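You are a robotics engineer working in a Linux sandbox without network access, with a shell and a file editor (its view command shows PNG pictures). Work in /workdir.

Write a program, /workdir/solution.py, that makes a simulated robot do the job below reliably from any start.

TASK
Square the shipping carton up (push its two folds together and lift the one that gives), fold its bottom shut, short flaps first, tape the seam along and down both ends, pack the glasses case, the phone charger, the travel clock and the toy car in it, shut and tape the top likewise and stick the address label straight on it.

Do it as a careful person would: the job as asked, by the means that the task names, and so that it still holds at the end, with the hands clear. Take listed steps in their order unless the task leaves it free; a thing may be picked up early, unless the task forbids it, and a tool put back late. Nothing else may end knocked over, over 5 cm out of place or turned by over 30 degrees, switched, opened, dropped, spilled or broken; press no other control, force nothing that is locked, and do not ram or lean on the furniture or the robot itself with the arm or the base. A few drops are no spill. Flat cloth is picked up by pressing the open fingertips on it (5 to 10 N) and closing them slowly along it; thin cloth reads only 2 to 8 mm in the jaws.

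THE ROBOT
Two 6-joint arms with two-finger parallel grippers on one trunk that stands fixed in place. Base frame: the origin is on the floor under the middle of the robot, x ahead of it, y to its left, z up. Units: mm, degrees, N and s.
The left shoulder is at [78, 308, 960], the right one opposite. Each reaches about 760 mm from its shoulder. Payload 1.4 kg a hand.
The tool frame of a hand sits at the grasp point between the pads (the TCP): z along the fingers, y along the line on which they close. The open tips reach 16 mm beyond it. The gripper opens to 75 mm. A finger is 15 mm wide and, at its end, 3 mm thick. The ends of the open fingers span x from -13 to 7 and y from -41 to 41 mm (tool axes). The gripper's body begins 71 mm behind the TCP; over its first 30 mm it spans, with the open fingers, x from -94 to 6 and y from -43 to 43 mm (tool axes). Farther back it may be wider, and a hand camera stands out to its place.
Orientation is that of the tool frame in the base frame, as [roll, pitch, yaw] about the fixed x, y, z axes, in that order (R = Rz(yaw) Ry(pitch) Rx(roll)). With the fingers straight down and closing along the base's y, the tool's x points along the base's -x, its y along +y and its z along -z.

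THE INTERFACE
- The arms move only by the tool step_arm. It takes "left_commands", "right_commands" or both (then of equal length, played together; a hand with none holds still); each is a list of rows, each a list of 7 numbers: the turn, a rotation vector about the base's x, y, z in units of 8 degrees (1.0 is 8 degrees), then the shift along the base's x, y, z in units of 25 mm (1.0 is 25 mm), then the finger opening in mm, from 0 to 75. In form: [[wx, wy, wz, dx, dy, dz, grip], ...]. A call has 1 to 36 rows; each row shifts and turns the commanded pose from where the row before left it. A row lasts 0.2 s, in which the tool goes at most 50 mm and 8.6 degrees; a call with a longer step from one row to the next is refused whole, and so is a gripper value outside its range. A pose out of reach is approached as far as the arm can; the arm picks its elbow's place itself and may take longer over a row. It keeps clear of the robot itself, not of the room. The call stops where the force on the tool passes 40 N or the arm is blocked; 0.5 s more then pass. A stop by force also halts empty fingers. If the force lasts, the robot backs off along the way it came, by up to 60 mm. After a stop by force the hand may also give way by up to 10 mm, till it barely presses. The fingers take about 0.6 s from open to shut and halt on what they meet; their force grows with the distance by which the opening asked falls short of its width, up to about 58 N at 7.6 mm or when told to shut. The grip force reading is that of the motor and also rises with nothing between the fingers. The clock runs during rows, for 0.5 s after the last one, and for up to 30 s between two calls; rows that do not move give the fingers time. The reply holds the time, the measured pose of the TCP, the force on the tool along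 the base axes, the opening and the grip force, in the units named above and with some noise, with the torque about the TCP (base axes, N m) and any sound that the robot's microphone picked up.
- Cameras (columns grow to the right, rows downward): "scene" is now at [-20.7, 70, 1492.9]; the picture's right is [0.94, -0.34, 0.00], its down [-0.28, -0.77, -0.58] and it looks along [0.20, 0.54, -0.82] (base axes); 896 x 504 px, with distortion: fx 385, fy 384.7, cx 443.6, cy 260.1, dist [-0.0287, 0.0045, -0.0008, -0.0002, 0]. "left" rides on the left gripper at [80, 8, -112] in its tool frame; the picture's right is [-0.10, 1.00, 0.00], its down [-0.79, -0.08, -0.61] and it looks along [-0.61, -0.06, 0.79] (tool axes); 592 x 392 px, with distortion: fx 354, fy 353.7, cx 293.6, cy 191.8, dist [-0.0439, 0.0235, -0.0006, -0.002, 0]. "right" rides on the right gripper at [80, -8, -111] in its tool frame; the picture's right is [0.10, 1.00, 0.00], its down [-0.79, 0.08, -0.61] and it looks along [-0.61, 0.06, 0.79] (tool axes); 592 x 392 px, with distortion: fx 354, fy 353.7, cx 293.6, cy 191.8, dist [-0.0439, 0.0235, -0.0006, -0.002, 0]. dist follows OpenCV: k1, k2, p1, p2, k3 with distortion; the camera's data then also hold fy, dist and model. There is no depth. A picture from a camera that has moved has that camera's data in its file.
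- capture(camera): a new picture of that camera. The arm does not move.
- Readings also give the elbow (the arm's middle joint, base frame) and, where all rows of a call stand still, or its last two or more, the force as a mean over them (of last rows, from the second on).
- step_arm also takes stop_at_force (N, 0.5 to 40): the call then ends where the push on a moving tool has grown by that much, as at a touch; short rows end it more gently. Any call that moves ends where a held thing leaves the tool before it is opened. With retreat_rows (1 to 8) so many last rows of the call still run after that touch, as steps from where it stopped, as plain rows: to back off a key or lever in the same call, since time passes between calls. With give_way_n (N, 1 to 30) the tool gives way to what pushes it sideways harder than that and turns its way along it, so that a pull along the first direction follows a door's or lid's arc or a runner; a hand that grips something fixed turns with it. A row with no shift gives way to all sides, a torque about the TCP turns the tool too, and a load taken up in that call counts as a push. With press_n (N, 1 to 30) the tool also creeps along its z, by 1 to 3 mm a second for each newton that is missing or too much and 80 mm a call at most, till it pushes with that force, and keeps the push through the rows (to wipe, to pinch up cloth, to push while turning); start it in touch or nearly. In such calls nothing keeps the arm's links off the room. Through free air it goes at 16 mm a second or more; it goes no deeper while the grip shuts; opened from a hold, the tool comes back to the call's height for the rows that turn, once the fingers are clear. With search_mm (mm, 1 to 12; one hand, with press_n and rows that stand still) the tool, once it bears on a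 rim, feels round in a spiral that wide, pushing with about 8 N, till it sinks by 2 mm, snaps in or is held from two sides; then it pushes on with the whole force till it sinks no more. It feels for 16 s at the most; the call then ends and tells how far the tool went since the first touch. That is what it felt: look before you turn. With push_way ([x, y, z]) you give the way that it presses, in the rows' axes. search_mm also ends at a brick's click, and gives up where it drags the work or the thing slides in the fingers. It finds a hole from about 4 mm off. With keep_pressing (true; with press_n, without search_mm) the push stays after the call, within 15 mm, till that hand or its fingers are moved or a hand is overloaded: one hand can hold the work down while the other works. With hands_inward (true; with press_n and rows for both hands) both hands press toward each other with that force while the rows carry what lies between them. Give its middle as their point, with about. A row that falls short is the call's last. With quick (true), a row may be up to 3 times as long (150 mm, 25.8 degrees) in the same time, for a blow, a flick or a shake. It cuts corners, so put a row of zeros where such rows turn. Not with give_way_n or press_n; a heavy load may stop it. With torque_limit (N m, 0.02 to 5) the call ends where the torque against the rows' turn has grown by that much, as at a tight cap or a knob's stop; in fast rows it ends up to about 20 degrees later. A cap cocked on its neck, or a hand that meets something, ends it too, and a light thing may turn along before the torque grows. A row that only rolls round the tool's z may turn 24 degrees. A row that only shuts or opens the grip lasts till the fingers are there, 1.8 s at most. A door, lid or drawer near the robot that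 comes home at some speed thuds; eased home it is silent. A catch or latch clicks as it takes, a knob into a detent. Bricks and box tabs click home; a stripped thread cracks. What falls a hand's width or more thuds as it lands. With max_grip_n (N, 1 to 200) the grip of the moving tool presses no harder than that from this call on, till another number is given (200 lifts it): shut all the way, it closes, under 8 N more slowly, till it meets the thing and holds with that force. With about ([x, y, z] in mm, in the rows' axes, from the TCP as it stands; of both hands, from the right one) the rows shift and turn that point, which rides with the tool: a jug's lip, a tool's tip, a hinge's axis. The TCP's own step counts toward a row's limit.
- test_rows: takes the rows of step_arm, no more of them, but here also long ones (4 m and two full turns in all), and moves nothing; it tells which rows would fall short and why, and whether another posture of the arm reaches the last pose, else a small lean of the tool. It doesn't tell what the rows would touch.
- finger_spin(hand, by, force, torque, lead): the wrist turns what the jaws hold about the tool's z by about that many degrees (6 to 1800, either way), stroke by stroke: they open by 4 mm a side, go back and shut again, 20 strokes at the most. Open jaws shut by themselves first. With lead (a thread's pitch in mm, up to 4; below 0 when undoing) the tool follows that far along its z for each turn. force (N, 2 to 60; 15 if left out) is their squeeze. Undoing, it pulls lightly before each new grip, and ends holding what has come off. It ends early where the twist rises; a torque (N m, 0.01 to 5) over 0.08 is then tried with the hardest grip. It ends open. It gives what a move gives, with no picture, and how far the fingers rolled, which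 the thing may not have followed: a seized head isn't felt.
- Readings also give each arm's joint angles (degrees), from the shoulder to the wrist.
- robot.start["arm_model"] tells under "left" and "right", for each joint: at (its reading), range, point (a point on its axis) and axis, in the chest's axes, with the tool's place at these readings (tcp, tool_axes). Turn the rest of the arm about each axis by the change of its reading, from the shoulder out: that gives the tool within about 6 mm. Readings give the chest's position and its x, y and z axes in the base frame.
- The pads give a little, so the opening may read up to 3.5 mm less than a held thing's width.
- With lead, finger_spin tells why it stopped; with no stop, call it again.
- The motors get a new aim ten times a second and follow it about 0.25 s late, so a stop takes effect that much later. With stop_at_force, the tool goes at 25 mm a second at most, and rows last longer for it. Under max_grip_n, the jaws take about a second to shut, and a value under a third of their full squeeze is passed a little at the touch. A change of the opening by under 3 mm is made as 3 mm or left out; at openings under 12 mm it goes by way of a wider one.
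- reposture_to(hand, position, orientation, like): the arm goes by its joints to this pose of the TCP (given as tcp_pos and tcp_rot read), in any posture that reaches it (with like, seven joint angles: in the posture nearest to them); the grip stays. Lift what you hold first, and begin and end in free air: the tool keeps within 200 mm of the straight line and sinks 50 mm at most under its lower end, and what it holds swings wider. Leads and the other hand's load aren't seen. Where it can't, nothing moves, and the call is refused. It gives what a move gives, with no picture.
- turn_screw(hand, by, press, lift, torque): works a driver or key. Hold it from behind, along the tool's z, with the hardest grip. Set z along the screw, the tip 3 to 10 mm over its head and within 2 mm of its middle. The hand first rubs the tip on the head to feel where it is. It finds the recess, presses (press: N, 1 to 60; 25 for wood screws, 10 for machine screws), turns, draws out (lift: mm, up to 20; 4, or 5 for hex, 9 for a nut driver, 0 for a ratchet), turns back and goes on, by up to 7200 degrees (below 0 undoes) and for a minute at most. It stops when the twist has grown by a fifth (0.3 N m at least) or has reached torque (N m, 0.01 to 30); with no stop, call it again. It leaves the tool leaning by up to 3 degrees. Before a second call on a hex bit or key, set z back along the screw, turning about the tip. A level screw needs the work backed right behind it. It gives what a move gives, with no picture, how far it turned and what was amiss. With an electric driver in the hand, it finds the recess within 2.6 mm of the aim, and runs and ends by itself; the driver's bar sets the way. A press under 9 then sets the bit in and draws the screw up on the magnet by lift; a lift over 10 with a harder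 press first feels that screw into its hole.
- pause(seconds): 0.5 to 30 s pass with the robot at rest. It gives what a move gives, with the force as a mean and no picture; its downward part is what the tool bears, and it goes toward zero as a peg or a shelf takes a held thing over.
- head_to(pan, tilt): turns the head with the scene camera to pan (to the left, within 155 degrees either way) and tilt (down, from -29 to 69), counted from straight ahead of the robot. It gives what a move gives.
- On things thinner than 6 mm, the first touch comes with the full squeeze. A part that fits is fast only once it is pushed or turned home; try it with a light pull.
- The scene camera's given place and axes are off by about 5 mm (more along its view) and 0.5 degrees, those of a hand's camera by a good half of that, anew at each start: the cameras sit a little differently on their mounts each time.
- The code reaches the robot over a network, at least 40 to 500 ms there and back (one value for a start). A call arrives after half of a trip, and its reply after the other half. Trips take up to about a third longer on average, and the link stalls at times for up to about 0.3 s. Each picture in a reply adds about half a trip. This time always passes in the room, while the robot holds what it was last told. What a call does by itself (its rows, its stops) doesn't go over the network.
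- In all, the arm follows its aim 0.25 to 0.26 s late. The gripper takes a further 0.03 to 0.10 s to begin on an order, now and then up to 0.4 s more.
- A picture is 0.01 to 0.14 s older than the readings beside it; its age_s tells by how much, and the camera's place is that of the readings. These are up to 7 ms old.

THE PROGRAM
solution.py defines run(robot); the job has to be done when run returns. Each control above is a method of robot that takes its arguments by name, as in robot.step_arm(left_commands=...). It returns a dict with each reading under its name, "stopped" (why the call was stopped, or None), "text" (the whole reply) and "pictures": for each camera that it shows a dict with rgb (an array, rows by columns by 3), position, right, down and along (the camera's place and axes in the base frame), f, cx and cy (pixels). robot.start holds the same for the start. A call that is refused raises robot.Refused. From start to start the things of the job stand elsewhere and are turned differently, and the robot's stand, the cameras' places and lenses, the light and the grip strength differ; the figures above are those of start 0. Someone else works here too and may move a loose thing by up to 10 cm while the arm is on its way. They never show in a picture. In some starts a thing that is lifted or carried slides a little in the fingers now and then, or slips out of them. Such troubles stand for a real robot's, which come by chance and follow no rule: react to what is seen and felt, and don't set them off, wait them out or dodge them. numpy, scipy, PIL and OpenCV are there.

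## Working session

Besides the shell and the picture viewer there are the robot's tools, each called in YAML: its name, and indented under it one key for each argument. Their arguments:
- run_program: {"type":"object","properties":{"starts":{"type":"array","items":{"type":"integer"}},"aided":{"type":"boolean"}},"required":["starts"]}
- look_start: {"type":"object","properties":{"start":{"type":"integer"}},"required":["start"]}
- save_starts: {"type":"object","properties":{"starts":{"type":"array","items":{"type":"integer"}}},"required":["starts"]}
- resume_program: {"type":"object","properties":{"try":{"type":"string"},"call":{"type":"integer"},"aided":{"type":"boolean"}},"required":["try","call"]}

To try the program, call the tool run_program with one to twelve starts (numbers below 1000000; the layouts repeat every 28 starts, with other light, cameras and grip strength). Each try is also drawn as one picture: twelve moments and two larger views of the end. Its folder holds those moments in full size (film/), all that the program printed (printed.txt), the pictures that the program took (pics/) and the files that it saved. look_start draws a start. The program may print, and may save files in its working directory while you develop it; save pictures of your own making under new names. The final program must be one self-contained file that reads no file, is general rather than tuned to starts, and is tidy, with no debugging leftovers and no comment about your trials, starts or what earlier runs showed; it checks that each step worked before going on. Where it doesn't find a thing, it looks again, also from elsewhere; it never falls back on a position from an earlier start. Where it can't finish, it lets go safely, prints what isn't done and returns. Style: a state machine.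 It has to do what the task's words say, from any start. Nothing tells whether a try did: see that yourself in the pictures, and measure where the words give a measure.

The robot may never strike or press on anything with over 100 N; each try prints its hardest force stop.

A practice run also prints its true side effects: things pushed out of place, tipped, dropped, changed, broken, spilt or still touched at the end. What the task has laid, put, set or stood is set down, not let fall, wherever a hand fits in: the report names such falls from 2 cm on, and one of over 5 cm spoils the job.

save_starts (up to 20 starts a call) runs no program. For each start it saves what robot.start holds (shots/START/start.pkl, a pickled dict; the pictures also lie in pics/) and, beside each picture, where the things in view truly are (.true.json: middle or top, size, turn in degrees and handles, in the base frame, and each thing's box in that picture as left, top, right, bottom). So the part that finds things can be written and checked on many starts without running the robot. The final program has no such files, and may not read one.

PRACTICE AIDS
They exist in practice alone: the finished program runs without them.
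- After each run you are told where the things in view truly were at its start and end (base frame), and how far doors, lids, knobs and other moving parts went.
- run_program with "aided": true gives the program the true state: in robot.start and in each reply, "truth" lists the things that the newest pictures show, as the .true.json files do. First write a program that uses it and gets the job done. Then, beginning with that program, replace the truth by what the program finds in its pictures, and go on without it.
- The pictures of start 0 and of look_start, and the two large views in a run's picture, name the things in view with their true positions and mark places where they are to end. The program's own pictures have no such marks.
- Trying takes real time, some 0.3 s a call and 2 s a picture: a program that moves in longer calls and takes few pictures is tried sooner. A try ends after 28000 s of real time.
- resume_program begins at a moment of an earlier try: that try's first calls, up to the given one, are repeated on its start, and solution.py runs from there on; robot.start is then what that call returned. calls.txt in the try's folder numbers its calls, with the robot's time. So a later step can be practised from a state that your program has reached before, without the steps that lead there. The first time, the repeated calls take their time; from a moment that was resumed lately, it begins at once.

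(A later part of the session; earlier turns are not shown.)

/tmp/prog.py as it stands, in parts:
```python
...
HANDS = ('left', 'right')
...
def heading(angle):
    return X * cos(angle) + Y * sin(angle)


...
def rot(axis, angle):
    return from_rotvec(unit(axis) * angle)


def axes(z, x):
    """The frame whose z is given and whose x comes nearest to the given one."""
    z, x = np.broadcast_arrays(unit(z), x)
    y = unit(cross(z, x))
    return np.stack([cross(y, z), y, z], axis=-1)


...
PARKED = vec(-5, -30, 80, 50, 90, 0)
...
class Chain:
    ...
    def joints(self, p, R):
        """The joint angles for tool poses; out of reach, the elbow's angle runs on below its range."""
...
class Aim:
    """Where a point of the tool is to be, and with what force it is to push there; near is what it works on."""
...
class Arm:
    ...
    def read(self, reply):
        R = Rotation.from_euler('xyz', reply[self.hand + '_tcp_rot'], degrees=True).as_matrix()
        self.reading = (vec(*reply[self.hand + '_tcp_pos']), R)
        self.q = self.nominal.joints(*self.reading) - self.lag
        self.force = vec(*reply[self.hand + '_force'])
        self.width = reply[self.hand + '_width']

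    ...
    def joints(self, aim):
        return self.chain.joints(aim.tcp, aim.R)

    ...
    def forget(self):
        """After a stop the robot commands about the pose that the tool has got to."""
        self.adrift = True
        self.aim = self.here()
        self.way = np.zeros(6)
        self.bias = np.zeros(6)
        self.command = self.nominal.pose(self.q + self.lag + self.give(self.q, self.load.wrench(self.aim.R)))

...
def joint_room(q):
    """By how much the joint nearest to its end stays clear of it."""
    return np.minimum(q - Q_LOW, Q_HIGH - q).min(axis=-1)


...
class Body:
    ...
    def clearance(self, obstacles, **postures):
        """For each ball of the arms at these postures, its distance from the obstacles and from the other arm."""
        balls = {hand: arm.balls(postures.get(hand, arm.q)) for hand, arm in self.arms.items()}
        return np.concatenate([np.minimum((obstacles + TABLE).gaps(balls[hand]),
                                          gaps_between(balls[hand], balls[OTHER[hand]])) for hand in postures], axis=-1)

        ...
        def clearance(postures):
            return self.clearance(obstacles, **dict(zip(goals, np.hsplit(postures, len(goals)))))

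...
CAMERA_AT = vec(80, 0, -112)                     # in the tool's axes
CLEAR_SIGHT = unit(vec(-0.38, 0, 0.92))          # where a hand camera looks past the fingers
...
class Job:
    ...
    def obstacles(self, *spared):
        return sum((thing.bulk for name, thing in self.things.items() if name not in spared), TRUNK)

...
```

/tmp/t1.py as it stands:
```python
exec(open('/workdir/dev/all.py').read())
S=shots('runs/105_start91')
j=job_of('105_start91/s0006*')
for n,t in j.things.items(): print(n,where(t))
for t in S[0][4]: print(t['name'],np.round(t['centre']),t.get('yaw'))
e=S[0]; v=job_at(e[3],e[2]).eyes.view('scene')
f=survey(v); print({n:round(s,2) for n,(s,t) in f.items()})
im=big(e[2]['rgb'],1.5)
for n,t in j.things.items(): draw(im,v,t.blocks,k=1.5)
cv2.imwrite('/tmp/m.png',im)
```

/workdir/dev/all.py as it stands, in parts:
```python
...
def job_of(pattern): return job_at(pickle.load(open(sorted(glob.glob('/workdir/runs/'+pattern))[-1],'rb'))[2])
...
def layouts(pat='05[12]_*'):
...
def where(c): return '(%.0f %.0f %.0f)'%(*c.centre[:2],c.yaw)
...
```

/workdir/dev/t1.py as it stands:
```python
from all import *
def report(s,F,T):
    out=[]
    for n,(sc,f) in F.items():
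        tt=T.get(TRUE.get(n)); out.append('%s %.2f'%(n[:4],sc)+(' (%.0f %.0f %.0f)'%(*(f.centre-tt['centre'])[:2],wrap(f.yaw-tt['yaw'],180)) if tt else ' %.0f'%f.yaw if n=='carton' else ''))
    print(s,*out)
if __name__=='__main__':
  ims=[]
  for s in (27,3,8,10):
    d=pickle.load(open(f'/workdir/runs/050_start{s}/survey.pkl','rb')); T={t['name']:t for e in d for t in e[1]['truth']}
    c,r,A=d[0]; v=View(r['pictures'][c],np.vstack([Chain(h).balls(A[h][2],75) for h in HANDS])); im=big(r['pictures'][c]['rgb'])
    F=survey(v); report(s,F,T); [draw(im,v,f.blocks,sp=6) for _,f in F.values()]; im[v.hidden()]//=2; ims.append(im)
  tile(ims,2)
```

View /tmp/m.png

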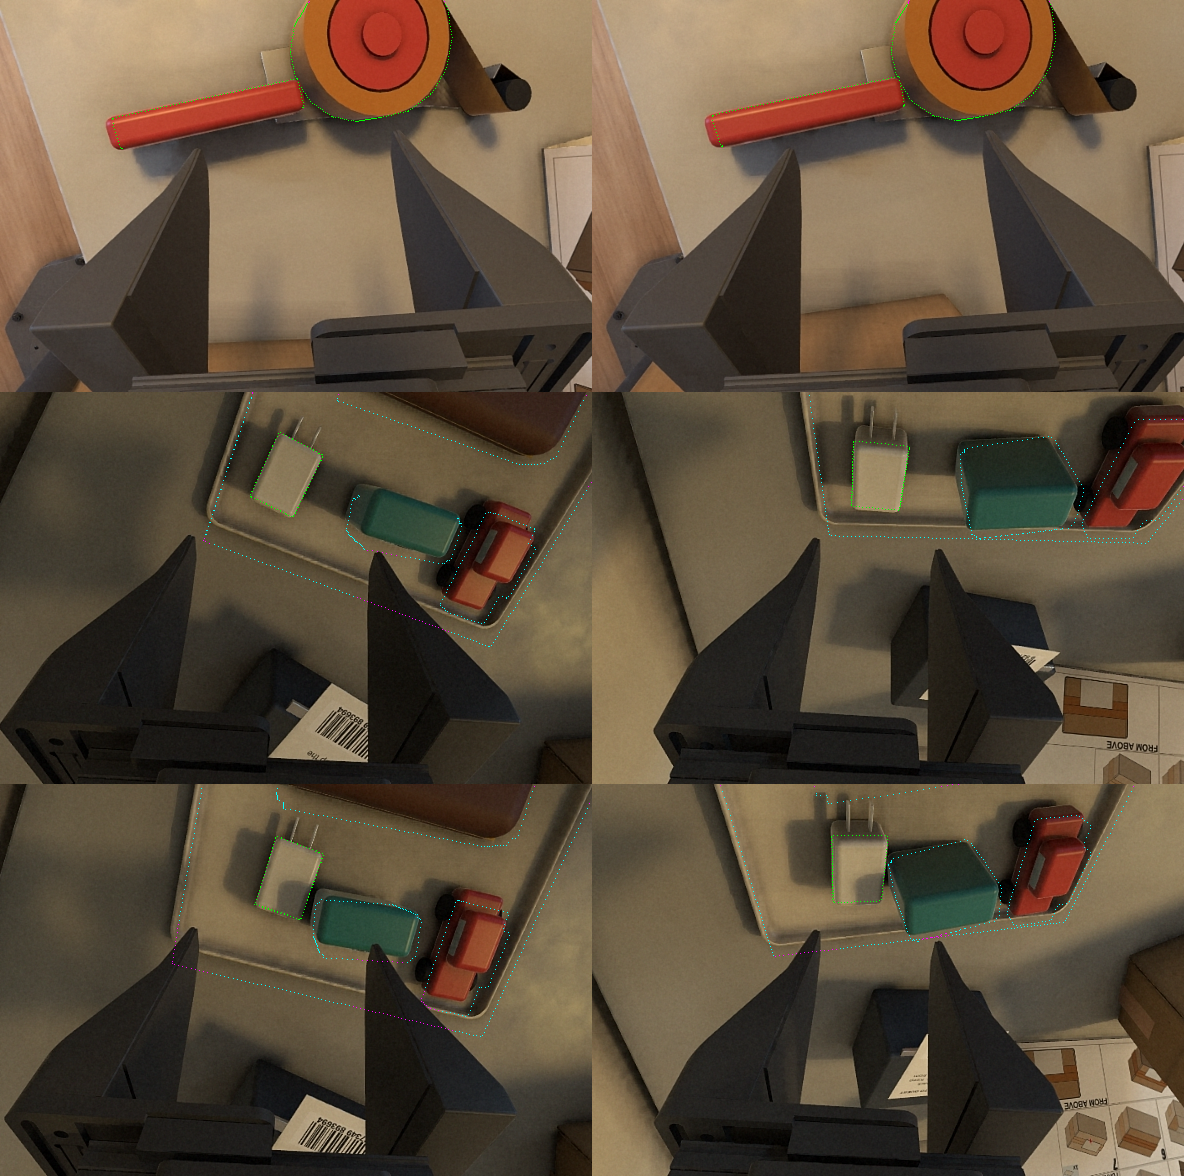

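```bash
cd /workdir && sed -i "s/np.round(t\['centre'\])/t.get('centre',t.get('top'))/" /tmp/t1.py && python3 /tmp/t1.py; cat runs/105_start91/calls.txt | cut -c1-150 | tail -32
```

```text
carton (514 155 -79)
gun (517 485 345)
clock (601 -165 115)
case (500 -173 102)
car (585 -87 102)
tray (549 -169 100)
charger (613 -237 94)
label (728 -204 114)
feeder (765 -188 115)
leaflet (776 125 -78)
table (754 162 -85)
shipping carton [499.0, 232.0, 742.0] -80.0
glasses case [507.0, -178.0, 762.0] 102.0
shipping carton inside [455.0, 224.0, 818.0] -80.0
phone charger [610.0, -239.0, 758.0] 96.0
travel clock [600.0, -164.0, 772.0] 105.0
toy car [587.0, -87.0, 763.0] 103.0
address label [732.0, -202.0, 815.0] -65.0
  survey
{'carton': np.float32(0.84), 'gun': np.float32(0.77), 'clock': np.float32(0.85), 'case': np.float32(0.69), 'car': np.float32(0.78), 'tray': np.float32(0.8), 'charger': np.float32(0.86), 'label': np.float32(0.86), 'feeder': np.float32(0.72), 'leaflet': np.float32(0.57), 'table': np.float32(0.75)}
1 0.8 s reposture_to
2 1.7 s reposture_to
3 5.1 s step_arm
4 6.4 s head_to
5 6.5 s capture
6 14.2 s head_to
7 14.3 s capture
8 15.4 s reposture_to
9 19.8 s step_arm
10 20.0 s capture
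11 21.9 s step_arm
12 22.0 s capture
13 24.6 s step_arm
14 24.7 s capture
15 26.6 s step_arm
16 26.8 s capture
17 31.3 s step_arm
18 31.4 s capture
19 33.1 s step_arm
20 33.3 s capture
21 35.4 s step_arm
22 35.6 s capture
23 37.3 s step_arm
24 37.4 s capture
25 39.6 s step_arm
26 39.7 s capture
27 41.6 s step_arm
28 41.8 s capture
29 45.9 s step_arm
```

View /tmp/m.png

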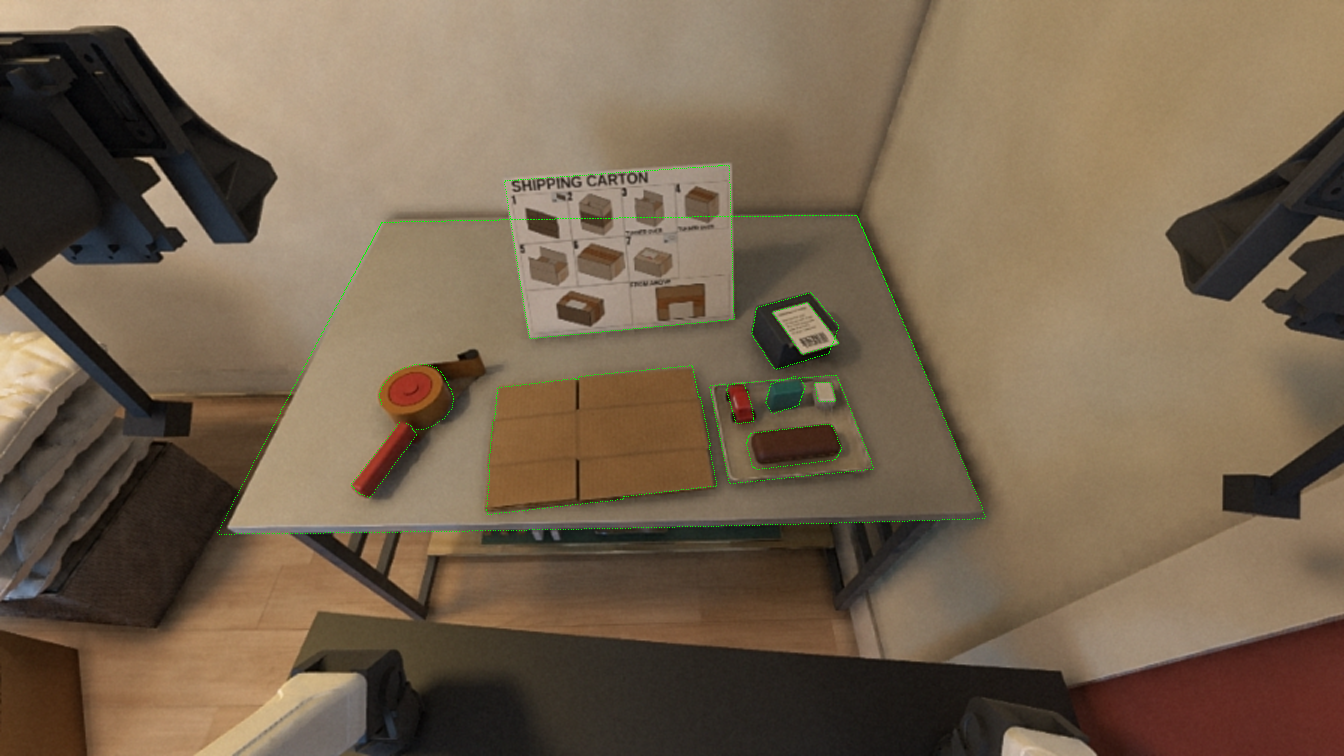

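```bash
cd /workdir && cat src/b_arms.py
```

```text
# ---------------------------------------------------------------- the arms

UPPER, FORE, FORE_SKEW, WRIST, HAND, CRANK, HUB = 264.0, 252.2, 13.76, 73.9, 166.5, 44.0, 20.0
Q_LOW = vec(-148, -88, 19, -88, 2, -118)
Q_HIGH = vec(173, 118, 175, 88, 178, 118)
STIFFNESS = vec(80, 80, 80, 10, 10, 10)          # N m per radian
SLACK = vec(0.2, 0.7, 0.45, 0.3, 0.4, 0.33)      # friction holds each joint back by so much
LASH = vec(0.17, 0.05, 0, 0.03, 0.05, 0)         # each link trails its motor by so much
TIP = vec(0, 0, 16)
PARKED = vec(-5, -30, 80, 50, 90, 0)

FINGER_BALLS = np.array([(2, 2, 11, 5), (-1, 3, 2, 7), (-4, 5, -10, 10), (-7, 7, -28, 13), (-28, 7, -30, 13),
                         (-10, 10, -54, 16), (-45, 10, -48, 16), (-80, 10, -58, 17)], float)
HAND_BALLS = np.array([(x, y, -88, 19) for x in (-12, -44, -76) for y in (-26, 0, 26)]
                      + [(-44, 0, -125, 32), (-44, 0, -170, 36), (80, 0, -112, 20), (45, 0, -118, 11),
                         (18, 0, -122, 11)], float)
TRUNK = Blocks(upright((35, 0, 826), (270, 874, 72)), upright((-10, 0, 1200), (100, 100, 700)),
               *(upright((60, 300 * side, height), size) for side in SIDE.values()
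                 for height, size in ((900, (110, 110, 110)), (980, (90, 110, 60)))))
TABLE = Blocks(upright((500, 0, TABLE_TOP - 100), (3000, 3000, 200)))


class Chain:
    """An arm's kinematics, with the faults of its joints' zeros and of its footing."""

    def __init__(self, hand, faults=(0,) * 11):
        faults = np.array(faults, float)
        self.side = SIDE[hand]
        self.zero = faults[:6]
        self.foot = vec(60, 300 * self.side, 960) + faults[6:9]
        self.tilt = from_rotvec(vec(*faults[9:], 0))

    def joints(self, p, R):
        """The joint angles for tool poses; out of reach, the elbow's angle runs on below its range."""
        z, x = R[..., 2] @ self.tilt, R[..., 0] @ self.tilt
        c = (p - self.foot) @ self.tilt - HAND * z - CRANK * x
        radial = unit(c * (1, 1, 0))
        aside = np.degrees(np.arcsin(np.clip(dot(z, cross(Z, radial)), -1, 1)))
        pitch = atan2(dot(z, radial), z[..., 2]) % 360
        under = cos(pitch)[..., None] * radial - sin(pitch)[..., None] * Z
        roll = atan2(dot(cross(under, x), z), dot(under, x))
        out, up = dot(c, radial) - HUB - WRIST * sin(pitch), c[..., 2] - WRIST * cos(pitch)
        span = np.hypot(out, up)
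        bend = np.degrees(np.arccos(np.clip((span ** 2 - UPPER ** 2 - FORE ** 2) / (2 * UPPER * FORE), -1, 1)))
        shoulder = atan2(out, up) - atan2(FORE * sin(bend), UPPER + FORE * cos(bend))
        elbow = bend + FORE_SKEW
        return np.stack([-self.side * atan2(c[..., 1], c[..., 0]), shoulder,
                         elbow - np.maximum(0, span - UPPER - FORE), pitch - shoulder - elbow,
                         90 + self.side * aside, -self.side * roll], axis=-1) - self.zero

    def links(self, q):
        """Shoulder, elbow, wrist and the wrist's centre, the way its motor stands out, and the tool's pose."""
        swing, shoulder, elbow, wrist, aside, roll = np.moveaxis(q + self.zero, -1, 0)[..., None]
        ahead, left, up = self.tilt.T
        radial = cos(swing) * ahead - self.side * sin(swing) * left
        across = cross(up, radial)
        pitch, aside, roll = shoulder + elbow + wrist, self.side * (aside - 90), -self.side * roll
        points = [self.foot + HUB * radial]
        for length, angle in ((UPPER, shoulder), (FORE, shoulder + elbow - FORE_SKEW), (WRIST, pitch)):
            points.append(points[-1] + length * (sin(angle) * radial + cos(angle) * up))
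        under = cos(pitch) * radial - sin(pitch) * up
        z = cos(aside) * (sin(pitch) * radial + cos(pitch) * up) + sin(aside) * across
        x = cos(roll) * under + sin(roll) * cross(z, under)
        return (*points, -under, points[-1] + HAND * z + CRANK * x, np.stack([x, cross(z, x), z], axis=-1))

    def pose(self, q):
        return self.links(q)[-2:]

    def jacobian(self, q):
        """Shift (mm) and turn (rad) of the tool for a radian of each joint."""
        p, R = self.pose(q[..., None, :] + np.vstack([np.zeros(6), np.degrees(np.eye(6) * 1e-4)]))
        turn = R[..., 1:, :, :] @ np.swapaxes(R[..., :1, :, :], -1, -2)
        return np.concatenate([p[..., 1:, :] - p[..., :1, :], turn[..., [2, 0, 1], [1, 2, 0]]], axis=-1) / 1e-4

    def balls(self, q, grip):
        """The arm as balls (x, y, z, radius), from the fingertips back."""
        shoulder, elbow, wrist, centre, out, p, R = self.links(q)
        finger = FINGER_BALLS + vec(0, grip / 2, 0, 0)
        fingers = np.stack([finger, finger * (1, -1, 1, 1)], axis=1).reshape(-1, 4)
        fore = wrist - elbow
        crook = elbow + fore * 0.057 + cross(fore, unit(cross(Z, shoulder - self.foot))) * 0.231
        rest = [(centre + 65 * out, 36), (wrist + 45 * out + 0.27 * (centre - wrist), 22)]
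        rest += [(crook + (wrist - crook) * s, radius) for s, radius in ((1, 43), (0.83, 34), (0.65, 30), (0.48, 30))]
        rest += [(crook * 0.75 + elbow * 0.15 + wrist * 0.1, 74)]
        rest += [(elbow + (shoulder - elbow) * s, radius) for s, radius in ((0.2, 54), (0.5, 32))]
        rest = np.stack([np.insert(point, 3, radius, axis=-1) for point, radius in rest], axis=-2)
        return np.concatenate([carried(np.vstack([fingers, HAND_BALLS]), p, R), rest], axis=-2)


@dataclass
class Aim:
    """Where a point of the tool is to be, and with what force it is to push there; near is what it works on."""
    point: np.ndarray
    R: np.ndarray
    at: np.ndarray = field(default_factory=NONE.copy)
    push: np.ndarray = field(default_factory=NONE.copy)
    grip: float = None
    near: Blocks = field(default_factory=Blocks)
    brace: np.ndarray = field(default_factory=NONE.copy)             # a further push that the work does not yield to

    @property
    def tcp(self):
        return self.point - times(self.R, self.at)

    @property
    def wrench(self):
        return wrench_of(self.push + self.brace, times(self.R, self.at))

    def by(self, shift=NONE, **changes):
        return replace(self, point=self.point + shift, **changes)

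    def holding(self, blocks):
        """Balls along the edges of what the tool takes here, in its axes."""
        return carried(blocks.balls(15), -self.tcp @ self.R, self.R.T)


@dataclass
class Load:
    """What a hand carries, in the tool's axes; the thing as it lay, and the aims above and at that place."""
    weight: float = 0.0
    centre: np.ndarray = field(default_factory=NONE.copy)
    balls: np.ndarray = field(default_factory=lambda: np.zeros((0, 4)))
    thing: object = None
    way_back: tuple = ()

    def wrench(self, R):
        return wrench_of(Z * self.weight, R @ self.centre)


class Arm:
    """One arm's state, and the rows that bring its soft joints to an aim."""

    def __init__(self, hand, reply):
        self.hand = hand
        self.nominal = self.chain = Chain(hand)
        self.lag = np.zeros(6)
        self.load, self.free_bias = Load(), np.zeros(6)
        self.read(reply)
        self.grip = min(75, round(self.width))
        self.forget()

    def read(self, reply):
        R = Rotation.from_euler('xyz', reply[self.hand + '_tcp_rot'], degrees=True).as_matrix()
        self.reading = (vec(*reply[self.hand + '_tcp_pos']), R)
        self.q = self.nominal.joints(*self.reading) - self.lag
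        self.force = vec(*reply[self.hand + '_force'])
        self.width = reply[self.hand + '_width']

    def here(self, at=NONE):
        p, R = self.chain.pose(self.q)
        return Aim(p + R @ at, R, at)

    def joints(self, aim):
        return self.chain.joints(aim.tcp, aim.R)

    def posture(self, q):
        return Aim(*self.chain.pose(q))

    def balls(self, q, grip=None, load=None):
        balls, load = self.chain.balls(q, max(self.width, self.grip) if grip is None else grip), load or self.load
        if len(load.balls):
            balls = np.concatenate([balls, carried(load.balls, *self.chain.pose(q))], axis=-2)
        return balls

    def forget(self):
        """After a stop the robot commands about the pose that the tool has got to."""
        self.adrift = True
        self.aim = self.here()
        self.way = np.zeros(6)
        self.bias = np.zeros(6)
        self.command = self.nominal.pose(self.q + self.lag + self.give(self.q, self.load.wrench(self.aim.R)))

    def take_up(self, load):
        self.load, self.free_bias = load, self.bias

    def let_go(self):
        self.load, self.bias = Load(), self.free_bias

    def give(self, q, wrench):
        """How far the joints yield when the tool exerts a wrench."""
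        if not wrench.any():
            return np.zeros(6)
        return np.degrees(times(self.chain.jacobian(q), wrench) / 1000 / STIFFNESS)

    def rows_needed(self, aim, step, turn):
        return max(norm(aim.tcp - self.aim.tcp) / step, norm(rotvec(aim.R @ self.aim.R.T)) / turn,
                   norm(aim.push - self.aim.push) / 2.5, 1 if aim.grip is None else 1 + abs(aim.grip - self.grip) // 7)

    def rows_to(self, aim, count):
        old, old_grip, rows = self.aim, self.grip, []
        begin, swing = old.tcp + old.R @ aim.at, rotvec(aim.R @ old.R.T)
        last = self.joints(old)
        for s in np.arange(1, count + 1) / count:
            R = from_rotvec(swing * s) @ old.R
            q = self.chain.joints(begin + (aim.point - begin) * s - R @ aim.at, R)
            self.way = np.clip(self.way + (q - last) / 0.15, -1, 1)
            self.lag = np.clip(self.lag + q - last, -LASH, LASH)
            if aim.grip is not None:
                self.grip = old_grip + (aim.grip - old_grip) * s
            wrench = old.wrench + (aim.wrench - old.wrench) * s
            wanted = q + self.lag + self.bias + SLACK * self.way + self.give(q, wrench + self.load.wrench(R))
            rows.append(self.row_to(*self.nominal.pose(np.clip(wanted, Q_LOW, Q_HIGH))))
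            last = q
        self.aim = replace(aim, grip=None)
        return rows

    def row_to(self, p, R):
        shift, swing = p - self.command[0], rotvec(R @ self.command[1].T)
        share = min(1.0, 49 / max(norm(shift), 1e-9), 8.5 / max(norm(swing), 1e-9))
        self.command = (self.command[0] + shift * share, from_rotvec(swing * share) @ self.command[1])
        return [float(value) for value in (*swing * share / 8, *shift * share / 25, np.clip(self.grip, 0, 75))]

    def take_back(self, rows):
        """Strike rows that were not run from the command."""
        p, R = self.command
        for row in rows[::-1]:
            p, R = p - 25 * vec(*row[3:6]), from_rotvec(-8 * vec(*row[:3])) @ R
        self.forget()
        self.command = p, R

    def correct(self):
        """Shift the command by what the joints have missed, and by their slack where they must turn back."""
        miss = self.joints(self.aim) - self.q
        way = np.sign(miss) * (abs(miss) > 0.06)
        self.bias = np.clip(self.bias + miss * abs(way), -2.0, 2.0)
        self.way = np.where(way * self.way < 0, 0.5 * way, self.way)

    def miss(self):
        return self.here(self.aim.at).point - self.aim.point

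    def lack(self):
        """How far the tool has stayed behind in the way that it pushes."""
        return -dot(self.miss(), self.aim.push) / max(norm(self.aim.push), 1e-9)

    def is_there(self, tolerance):
        return max(norm(self.miss()), norm(rotvec(self.aim.R @ self.here().R.T))) < tolerance


def joint_room(q):
    """By how much the joint nearest to its end stays clear of it."""
    return np.minimum(q - Q_LOW, Q_HIGH - q).min(axis=-1)


def joint_line(a, b, step):
    return np.linspace(a, b, max(2, math.ceil(abs(b - a).max() / step) + 1))


def find_route(start, goal, is_free, clearance):
    """Postures between which straight moves of the joints are free; two trees grow till they meet."""
    rng = np.random.default_rng(0)
    trees = [[[start]], [[goal]]]
    for tree, reach in itertools.product(trees, (5, 8, 12, 16)):
        around = np.clip(tree[-1][-1] + reach * unit(rng.normal(size=(150, 6))), Q_LOW + 1, Q_HIGH - 1)
        clearest = around[np.argsort(np.exp(-clearance(around) / 12).sum(axis=1))[:20]]
        tree += itertools.islice((tree[-1] + [q] for q in clearest if is_free(tree[-1][-1], q)), 1)
    for k in range(500):
        grown, other = trees[k % 2], trees[1 - k % 2]
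        target = rng.dirichlet((0.6, 0.6, 0.6)) @ [start, goal, PARKED] + rng.normal(0, 5 + k / 15, 6)
        target = np.clip(target, Q_LOW + 3, Q_HIGH - 3)
        branch = min(grown, key=lambda path: norm(path[-1] - target))
        target = branch[-1] + (target - branch[-1]) * min(1, rng.uniform(8, 50) / norm(target - branch[-1]))
        if not is_free(branch[-1], target):
            continue
        grown.append(branch + [target])
        partner = min(other, key=lambda path: norm(path[-1] - target))
        if is_free(target, partner[-1]):
            path = (grown[-1] + partner[::-1])[::1 if k % 2 == 0 else -1]
            route, reached = [start], 0
            while reached < len(path) - 1:
                reached = next((j for j in range(len(path) - 1, reached + 1, -1)
                                if is_free(path[reached], path[j])), reached + 1)
                route.append(path[reached])
            return route
    return None


class Body:
    """Both arms."""

    def __init__(self, robot):
        self.robot = robot
        self.arms = {hand: Arm(hand, robot.start) for hand in HANDS}
        self.left, self.right = self.arms.values()

    def take(self, reply):
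        for arm in self.arms.values():
            arm.read(reply)
        return reply

    def move(self, left=None, right=None, step=30.0, turn=6.0, rest=0, **options):
        """Lead the hands through their aims, in time with each other; tell why the robot stopped, if it did."""
        paths = {self.arms[hand]: [path] if isinstance(path, Aim) else list(path)
                 for hand, path in zip(HANDS, (left, right)) if path}
        rows = {arm: [] for arm in paths}
        for arm in paths:
            if arm.adrift:
                self.restate(arm)
        for k in range(max(map(len, paths.values()))):
            aims = {arm: path[min(k, len(path) - 1)] for arm, path in paths.items()}
            count = math.ceil(max(arm.rows_needed(aim, step, turn) for arm, aim in aims.items()))
            for arm, aim in aims.items():
                rows[arm] += arm.rows_to(aim, count)
        for arm in rows:
            rows[arm] += [arm.row_to(*arm.command)] * rest
        for k in range(0, len(rows[arm]), 36):
            stopped = self.send({arm: rows[arm][k:] for arm in rows}, options)
            if stopped:
                return stopped
        return None

    def start_afresh(self):
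        """Have both hands' poses restated before they next move."""
        self.left.adrift = self.right.adrift = True

    def restate(self, arm):
        """Tell the robot a hand's pose outright, since rows only add to whatever it commands."""
        p, R = arm.command
        with suppress(self.robot.Refused):
            self.take(self.robot.reposture_to(hand=arm.hand, position=p.tolist(), like=np.insert(arm.q, 2, 0).tolist(),
                                              orientation=Rotation.from_matrix(R).as_euler('xyz', True).tolist()))
            arm.adrift = False

    def send(self, rows, options):
        """Run as many rows as one call takes. A stop resets both commands, a row out of reach only its own hand's."""
        reply = self.take(self.robot.step_arm(**{arm.hand + '_commands': rows[arm][:36] for arm in rows}, **options))
        short = dict(re.findall(r'(left|right) hand out of reach[^:]*: row (\d+)', reply['text']))
        for hand, arm in self.arms.items():
            if reply['stopped'] or hand in short:
                arm.forget()
            elif short:
                arm.take_back(rows.get(arm, [])[min(map(int, short.values())):])
        return reply['stopped'] or short and 'out of reach'

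    def go(self, may_slip=False, **move):
        """A move that must not be stopped, unless by something that may well slip from between the fingers."""
        stopped = self.move(**move)
        if may_slip and 'left the tool' in str(stopped):
            stopped = self.move(**move)
        if stopped:
            raise Setback(f'the arm was stopped ({stopped})')

    def settle(self, *hands, tolerance=1.2):
        """Bring hands that are in free air exactly to their aims."""
        for _ in range(4):
            astray = [self.arms[hand] for hand in hands if not self.arms[hand].is_there(tolerance)]
            if not astray:
                return
            for arm in astray:
                arm.correct()
            self.go(**{arm.hand: arm.aim for arm in astray})
        if max(norm(arm.miss()) for arm in astray) > 13:
            raise Setback("something is in the hand's way")

    def reach(self, tolerance=1.2, step=30.0, **paths):
        self.go(step=step, **paths)
        self.settle(*paths, tolerance=tolerance)

    def insist(self, **paths):
        """Lead hands against something that yields; each pushes the harder, the more it stays behind."""
        more = dict.fromkeys(paths, 0.0)
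        for aims in zip(*paths.values()):
            for _ in range(4):
                harder = {hand: aim.by(push=aim.push * (1 + more[hand] / max(norm(aim.push), 3)))
                          for hand, aim in zip(paths, aims)}
                self.go(may_slip=True, step=7, turn=4, **harder)
                lacks = {hand: self.arms[hand].lack() for hand in paths}
                more = {hand: np.clip(more[hand] + np.clip(lack / 6, -1.5, 1.5), -2, 7) * bool(lack)
                        for hand, lack in lacks.items()}
                if max(lacks.values()) < 6:
                    break
            if max(lacks.values()) > 20:
                raise Setback('the card does not yield')

    def feel(self, hand, way, aim):
        """Press lightly on a surface at an aim; tell by how much it lies off the aim."""
        self.go(step=5, **{hand: [aim.by(push=NONE), aim.by(way, push=way * 4)]})
        return way * dot(self.arms[hand].here(aim.at).point - aim.point, way)

    def set_grip(self, force=200, **openings):
        for hand, opening in openings.items():
            self.arms[hand].grip = opening
        self.move(rest=2, max_grip_n=force, **{hand: self.arms[hand].aim for hand in openings})

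    def set_down(self, hand):
        """Lower what a hand holds till it rests on something, and let go."""
        arm = self.arms[hand]
        height = TABLE.gaps(arm.balls(arm.q)).min()
        self.move(step=5, stop_at_force=8, **{hand: arm.here().by(Z * -height)})
        arm.let_go()
        self.set_grip(**{hand: 75})

    def clearance(self, obstacles, **postures):
        """For each ball of the arms at these postures, its distance from the obstacles and from the other arm."""
        balls = {hand: arm.balls(postures.get(hand, arm.q)) for hand, arm in self.arms.items()}
        return np.concatenate([np.minimum((obstacles + TABLE).gaps(balls[hand]),
                                          gaps_between(balls[hand], balls[OTHER[hand]])) for hand in postures], axis=-1)

    def route(self, obstacles, margin, **goals):
        """A free way for one hand, or a straight and free one for both, as their postures; None if there is none."""
        starts = {hand: self.arms[hand].joints(self.arms[hand].aim) for hand in goals}
        ends = {hand: self.arms[hand].joints(goal) for hand, goal in goals.items()}
        start, end = (np.concatenate(list(postures.values())) for postures in (starts, ends))
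        at_start, at_end = self.clearance(obstacles, **starts), self.clearance(obstacles, **ends)

        def clearance(postures):
            return self.clearance(obstacles, **dict(zip(goals, np.hsplit(postures, len(goals)))))

        def is_free(a, b):
            line = joint_line(a, b, 2.0)
            wanted = np.minimum(at_start + 0.5 * norm(line - start)[:, None], at_end + 0.5 * norm(line - end)[:, None])
            return bool((clearance(line) > np.minimum(wanted - 3, margin)).all())

        if is_free(start, end):
            return [start, end]
        return find_route(start, end, is_free, clearance) if len(goals) == 1 else None

    def follow(self, route, **goals):
        line = np.vstack([joint_line(a, b, 0.3) for a, b in zip(route, route[1:])])
        lines = dict(zip(goals, np.hsplit(line, len(goals))))
        poses = [self.arms[hand].chain.pose(lines[hand]) for hand in goals]
        rows = np.max([np.maximum(norm(np.diff(p, axis=0)) / 40, norm(rotvec(R[1:] @ R[:-1].transpose(0, 2, 1))) / 7.2)
                       for p, R in poses], axis=0).cumsum()
        marks = np.searchsorted(rows, np.arange(0.5, rows[-1] - 0.3))
        self.go(step=48, turn=8.4, **{hand: [*map(self.arms[hand].posture, lines[hand][marks]), goal.by(grip=None)]
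                                      for hand, goal in goals.items()})

    def travel(self, obstacles, **goals):
        """Take hands to their goals through free air: together if the straight way is free, else one by one."""
        def gap_to_other(hand):
            arm, other = self.arms[hand], self.arms[OTHER[hand]]
            return gaps_between(arm.balls(arm.joints(goals[hand])), other.balls(other.q)).min()

        singles = [{hand: goals[hand]} for hand in sorted(goals, key=gap_to_other)[::-1] if gap_to_other(hand) > 0]
        for margin, movers in itertools.product((22, 8, 0), [goals] * (len(goals) - 1) + singles):
            route = self.route(obstacles, margin, **movers)
            if route:
                self.follow(route, **movers)
                for hand in goals.keys() - movers.keys():
                    self.travel(obstacles, **{hand: goals[hand]})
                return
        raise Setback('the arm has no free way')

    def back_off(self, obstacles):
        """End all pushing, and draw each hand that is near something straight away from it."""
        for hand, arm in self.arms.items():
            here, arm.bias = arm.here(), np.zeros(6)
            now = self.clearance(obstacles, **{hand: arm.q})
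            ways = np.vstack([Z, -here.R[:, 2], unit(np.random.default_rng(0).normal(size=(80, 3)))])
            shifts = ways[:, None] * np.arange(6, 61, 6)[:, None] * (now.min() < 25)
            q = arm.joints(here.by(shifts))
            gaps = self.clearance(obstacles, **{hand: q})
            nearer = np.minimum(gaps - np.minimum(now, 15), 0).min(axis=(1, 2))
            merit = np.minimum(gaps[:, -1], 40).mean(axis=1) + 2 * nearer + 5 * np.minimum(joint_room(q[:, -1]), 0)
            self.move(step=10, **{hand: [here, here.by(shifts[merit.argmax(), -1])]})
```

```bash
cd /workdir && cat src/c_plan.py && sed -n 285,302p src/g_job.py
```

```text
# ---------------------------------------------------------------- planning

AMPLE, ENOUGH, SCANT = 25.0, 12.0, 6.0           # room: more is no better, it is not worth making more, it barely does
# How much nearer than the forearm each ball may come to the work: the fingertips touch it.
LEEWAY = np.r_[np.repeat((99, 99, 22, 17, 15, 14, 14, 14), 2), [12] * (len(HAND_BALLS) + 2), [0] * 7]
GUARDED = [25, 26, 27, 30, 31, 32]               # the balls of wrist and camera


class Ways:
    """The paths that a hand may take: a function of some numbers, and the lowest, best and highest of each."""

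    def __init__(self, path, *ranges, load=None, fuss=16, room=AMPLE, limits=Q_HIGH):
        self.path, self.load, self.fuss, self.limits = path, load, fuss, limits
        self.room = np.clip(room, -AMPLE, AMPLE)
        self.low, self.best, self.high = np.array(ranges, float).T

    def draw(self, rng, about, spread):
        reach, count = (self.high - self.low) * spread, min(6 ** len(about), 300)
        low, high = np.maximum(self.low, about - reach), np.minimum(self.high, about + reach)
        return np.vstack([about, rng.uniform(low, high, (count, len(about)))])

    def oddness(self, numbers):
        return self.fuss * (((numbers - self.best) / (self.high - self.low + 1e-9)) ** 2).sum(axis=1)


@dataclass
class Choice:
    """One of a hand's ways, and the room that it leaves to joint limits, obstacles and the other arm."""
    ways: Ways
    numbers: np.ndarray
    room: float = -1e3
    merit: float = -1e3
    balls: np.ndarray = None

    @property
    def aims(self):
        return self.ways.path(*self.numbers)


def choose(arm, ways, numbers, obstacles, other):
    """The best of some ways, given the other arm's balls at each aim of its path."""
    aims, load = ways.path(*numbers.T[..., None]), ways.load or arm.load
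    q = np.stack([np.broadcast_to(arm.joints(aim), (len(numbers), 6)) for aim in aims], axis=1)
    room = np.minimum((q - Q_LOW) * (3, 3, 0.9, 3, 3, 3), (ways.limits - q) * 3).min(axis=(1, 2), initial=ways.room)
    if room.max() < -AMPLE:
        return Choice(ways, numbers[room.argmax()], room.max(), room.max())
    kept = np.argsort(-np.minimum(room + AMPLE * (np.arange(len(room)) == 0), 12), kind='stable')[:50]
    wrenches = [np.broadcast_to(aim.wrench + load.wrench(aim.R), (len(numbers), 6)) for aim in aims]
    numbers, q, room = numbers[kept], q[kept], room[kept]
    balls = np.stack([arm.balls(q[:, k], aim.grip, load) for k, aim in enumerate(aims)], axis=1)
    # The robot keeps itself clear of where it is told to be, which under a push is not where it is.
    told = arm.nominal.balls(q + arm.give(q, np.stack(wrenches, axis=1)[kept]), 0)[..., GUARDED, :]
    gaps = [(aim.near + TABLE).gaps(balls[:, k, :len(LEEWAY)]) + LEEWAY for k, aim in enumerate(aims)]
    gaps += [obstacles.gaps(balls) + 5 * (balls[..., 3] < 18), TRUNK.gaps(told)]
    balls = np.concatenate([balls, told], axis=-2)
    if other is not None:
        gaps.append(gaps_between(balls, other) - 8)
    room = np.min([room, *(gap.reshape(len(room), -1).min(axis=1) for gap in gaps)], axis=0)
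    merit = room - ways.oddness(numbers)
    best = merit.argmax()
    return Choice(ways, numbers[best], room[best], merit[best], balls[best])


def plan(body, obstacles, ways, rounds=10):
    """A choice for each hand that has ways; the hands choose in turn, ever nearer to their last choice.

    Of a list of such ways the best is taken.
    """
    if isinstance(ways, list):
        return max((plan(body, obstacles, one) for one in ways), key=partial(least, measure='merit'))
    rng = np.random.default_rng(0)
    chosen = {hand: Choice(ways[hand], ways[hand].best) for hand in ways}
    for spread, hand in itertools.product((1, 0.5, 0.2, 1, 0.5, 0.3, 0.2, 0.15, 0.1, 0.06)[:rounds], ways):
        idle = body.arms[OTHER[hand]]
        other = chosen[idle.hand].balls if idle.hand in ways else idle.balls(idle.q)
        numbers = ways[hand].draw(rng, chosen[hand].numbers, spread)
        chosen[hand] = choose(body.arms[hand], ways[hand], numbers, obstacles, other)
        if chosen[hand].balls is None:
            return {hand: chosen[hand]}
    return chosen


def least(chosen, measure='room'):
    return min(getattr(choice, measure) for choice in chosen.values())


def rough_merit(body, obstacles, ways, enough):
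    """A quick estimate of the best plan's merit, up to what is enough."""
    best = -np.inf
    for one in ways if isinstance(ways, list) else [ways]:
        if best < enough:
            best = max(best, least(plan(body, obstacles, one, 3), 'merit'))
    return min(best, enough)
            for q in sorted(chosen, key=lambda q: q[5]):
                self.body.travel(self.obstacles(), **{hand: self.body.arms[hand].posture(q)})
                shots.append((hand, self.eyes.raw(hand)))
            self.park(hand)
        self.make_sure_of('carton')
        self.things['carton'] = self.eyes.calibrate(shots, carton)
        view = self.eyes.view()
        for name in self.things.keys() - {'carton'}:
            thing = self.things[name]
            self.things[name] = search(view, thing, [thing.centre], 30, thing.yaw + vec(-2, 0, 2), 3)[1]
        self.gun_home = self.things['gun']

    def square_up(self):
        ways_at = partial(squaring, table=self.things['table'], obstacles=self.obstacles('carton'))
        carton, body = self.make_room([ways_at, lambda spot: tipping(spot.opened(75))]), self.body
        (aside, lean, twist), stance = (choice.numbers for choice in self.plan(ways_at(carton)).values())
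        u, v, _ = carton.R.T
```

```bash
cd /workdir && cat > /tmp/t2.py <<'E'
exec(open('/workdir/dev/all.py').read())
def cnt(j,hand,target,distances,tilt):
    arm, rng, postures = j.body.arms[hand], np.random.default_rng(0), []
    for _ in range(500):
        R = rot(heading(rng.uniform(0, 360)), rng.uniform(0, tilt)) @ axes(-Z, heading(rng.uniform(0, 360)))
        R = R @ axes(CLEAR_SIGHT, X).T
        postures.append(arm.joints(Aim(target, R, CAMERA_AT + CLEAR_SIGHT * rng.uniform(*distances))))
    postures = np.array(postures)
    c=j.body.clearance(j.obstacles(), **{hand: postures})
    ok=joint_room(postures) > 8
    return ok.sum(), (ok&(c.min(axis=1)>40)).sum(), c[ok].min(axis=1).round()[:8], c[ok].argmin(axis=1)[:8]
j=job_of('105_start91/s0006*')
for a in j.body.arms.values(): a.q=PARKED.copy(); a.forget()
for h in HANDS: print(h,cnt(j,h,j.things['carton'].centre,(250,370),45))
for n,j in layouts('xxx'):
    print(n,where(j.things['carton']),[cnt(j,h,j.things['carton'].centre,(250,370),45)[:2] for h in HANDS])
E
python3 /tmp/t2.py | sed 's/np.int64//g'
```

```text
left ((90), (63), array([45., -6., 51., 44., 45., 47., 31., 44.]), array([38, 15, 38, 38, 38, 38, 38, 38]))
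right ((22), (0), array([36., 33., 38., 31., 38., 29., 35., 34.]), array([38, 38, 38, 38, 38, 38, 38, 38]))
1 (487 -146 -124) [((33), (5)), ((111), (73))]
2 (526 128 -58) [((84), (58)), ((25), (2))]
3 (436 60 -112) [((111), (65)), ((69), (24))]
4 (419 193 -49) [((152), (112)), ((36), (2))]
5 (436 8 -104) [((102), (53)), ((86), (44))]
6 (504 -43 -101) [((61), (27)), ((77), (43))]
7 (526 156 -80) [((86), (59)), ((21), (0))]
8 (482 130 -76) [((106), (74)), ((36), (5))]
9 (465 155 -87) [((118), (81)), ((32), (2))]
10 (489 -0 -96) [((79), (34)), ((68), (34))]
11 (523 93 -95) [((81), (54)), ((32), (9))]
12 (428 -10 -117) [((99), (41)), ((92), (47))]
13 (383 33 -125) [((126), (70)), ((99), (39))]
14 (416 183 -93) [((156), (109)), ((39), (2))]
15 (501 223 14) [((112), (73)), ((11), (5))]
16 (373 181 -77) [((176), (124)), ((52), (5))]
17 (512 -62 -78) [((50), (13)), ((82), (47))]
18 (489 125 -94) [((101), (66)), ((34), (3))]
19 (532 151 -93) [((86), (58)), ((20), (1))]
20 (542 -21 -104) [((49), (20)), ((56), (30))]
21 (456 178 -88) [((126), (93)), ((31), (2))]
22 (370 -129 -101) [((67), (10)), ((163), (107))]
23 (449 -137 -125) [((47), (5)), ((122), (82))]
24 (392 153 -71) [((160), (112)), ((54), (5))]
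25 (482 -96 -97) [((55), (16)), ((92), (54))]
27 (447 -52 -89) [((83), (28)), ((97), (58))]
```

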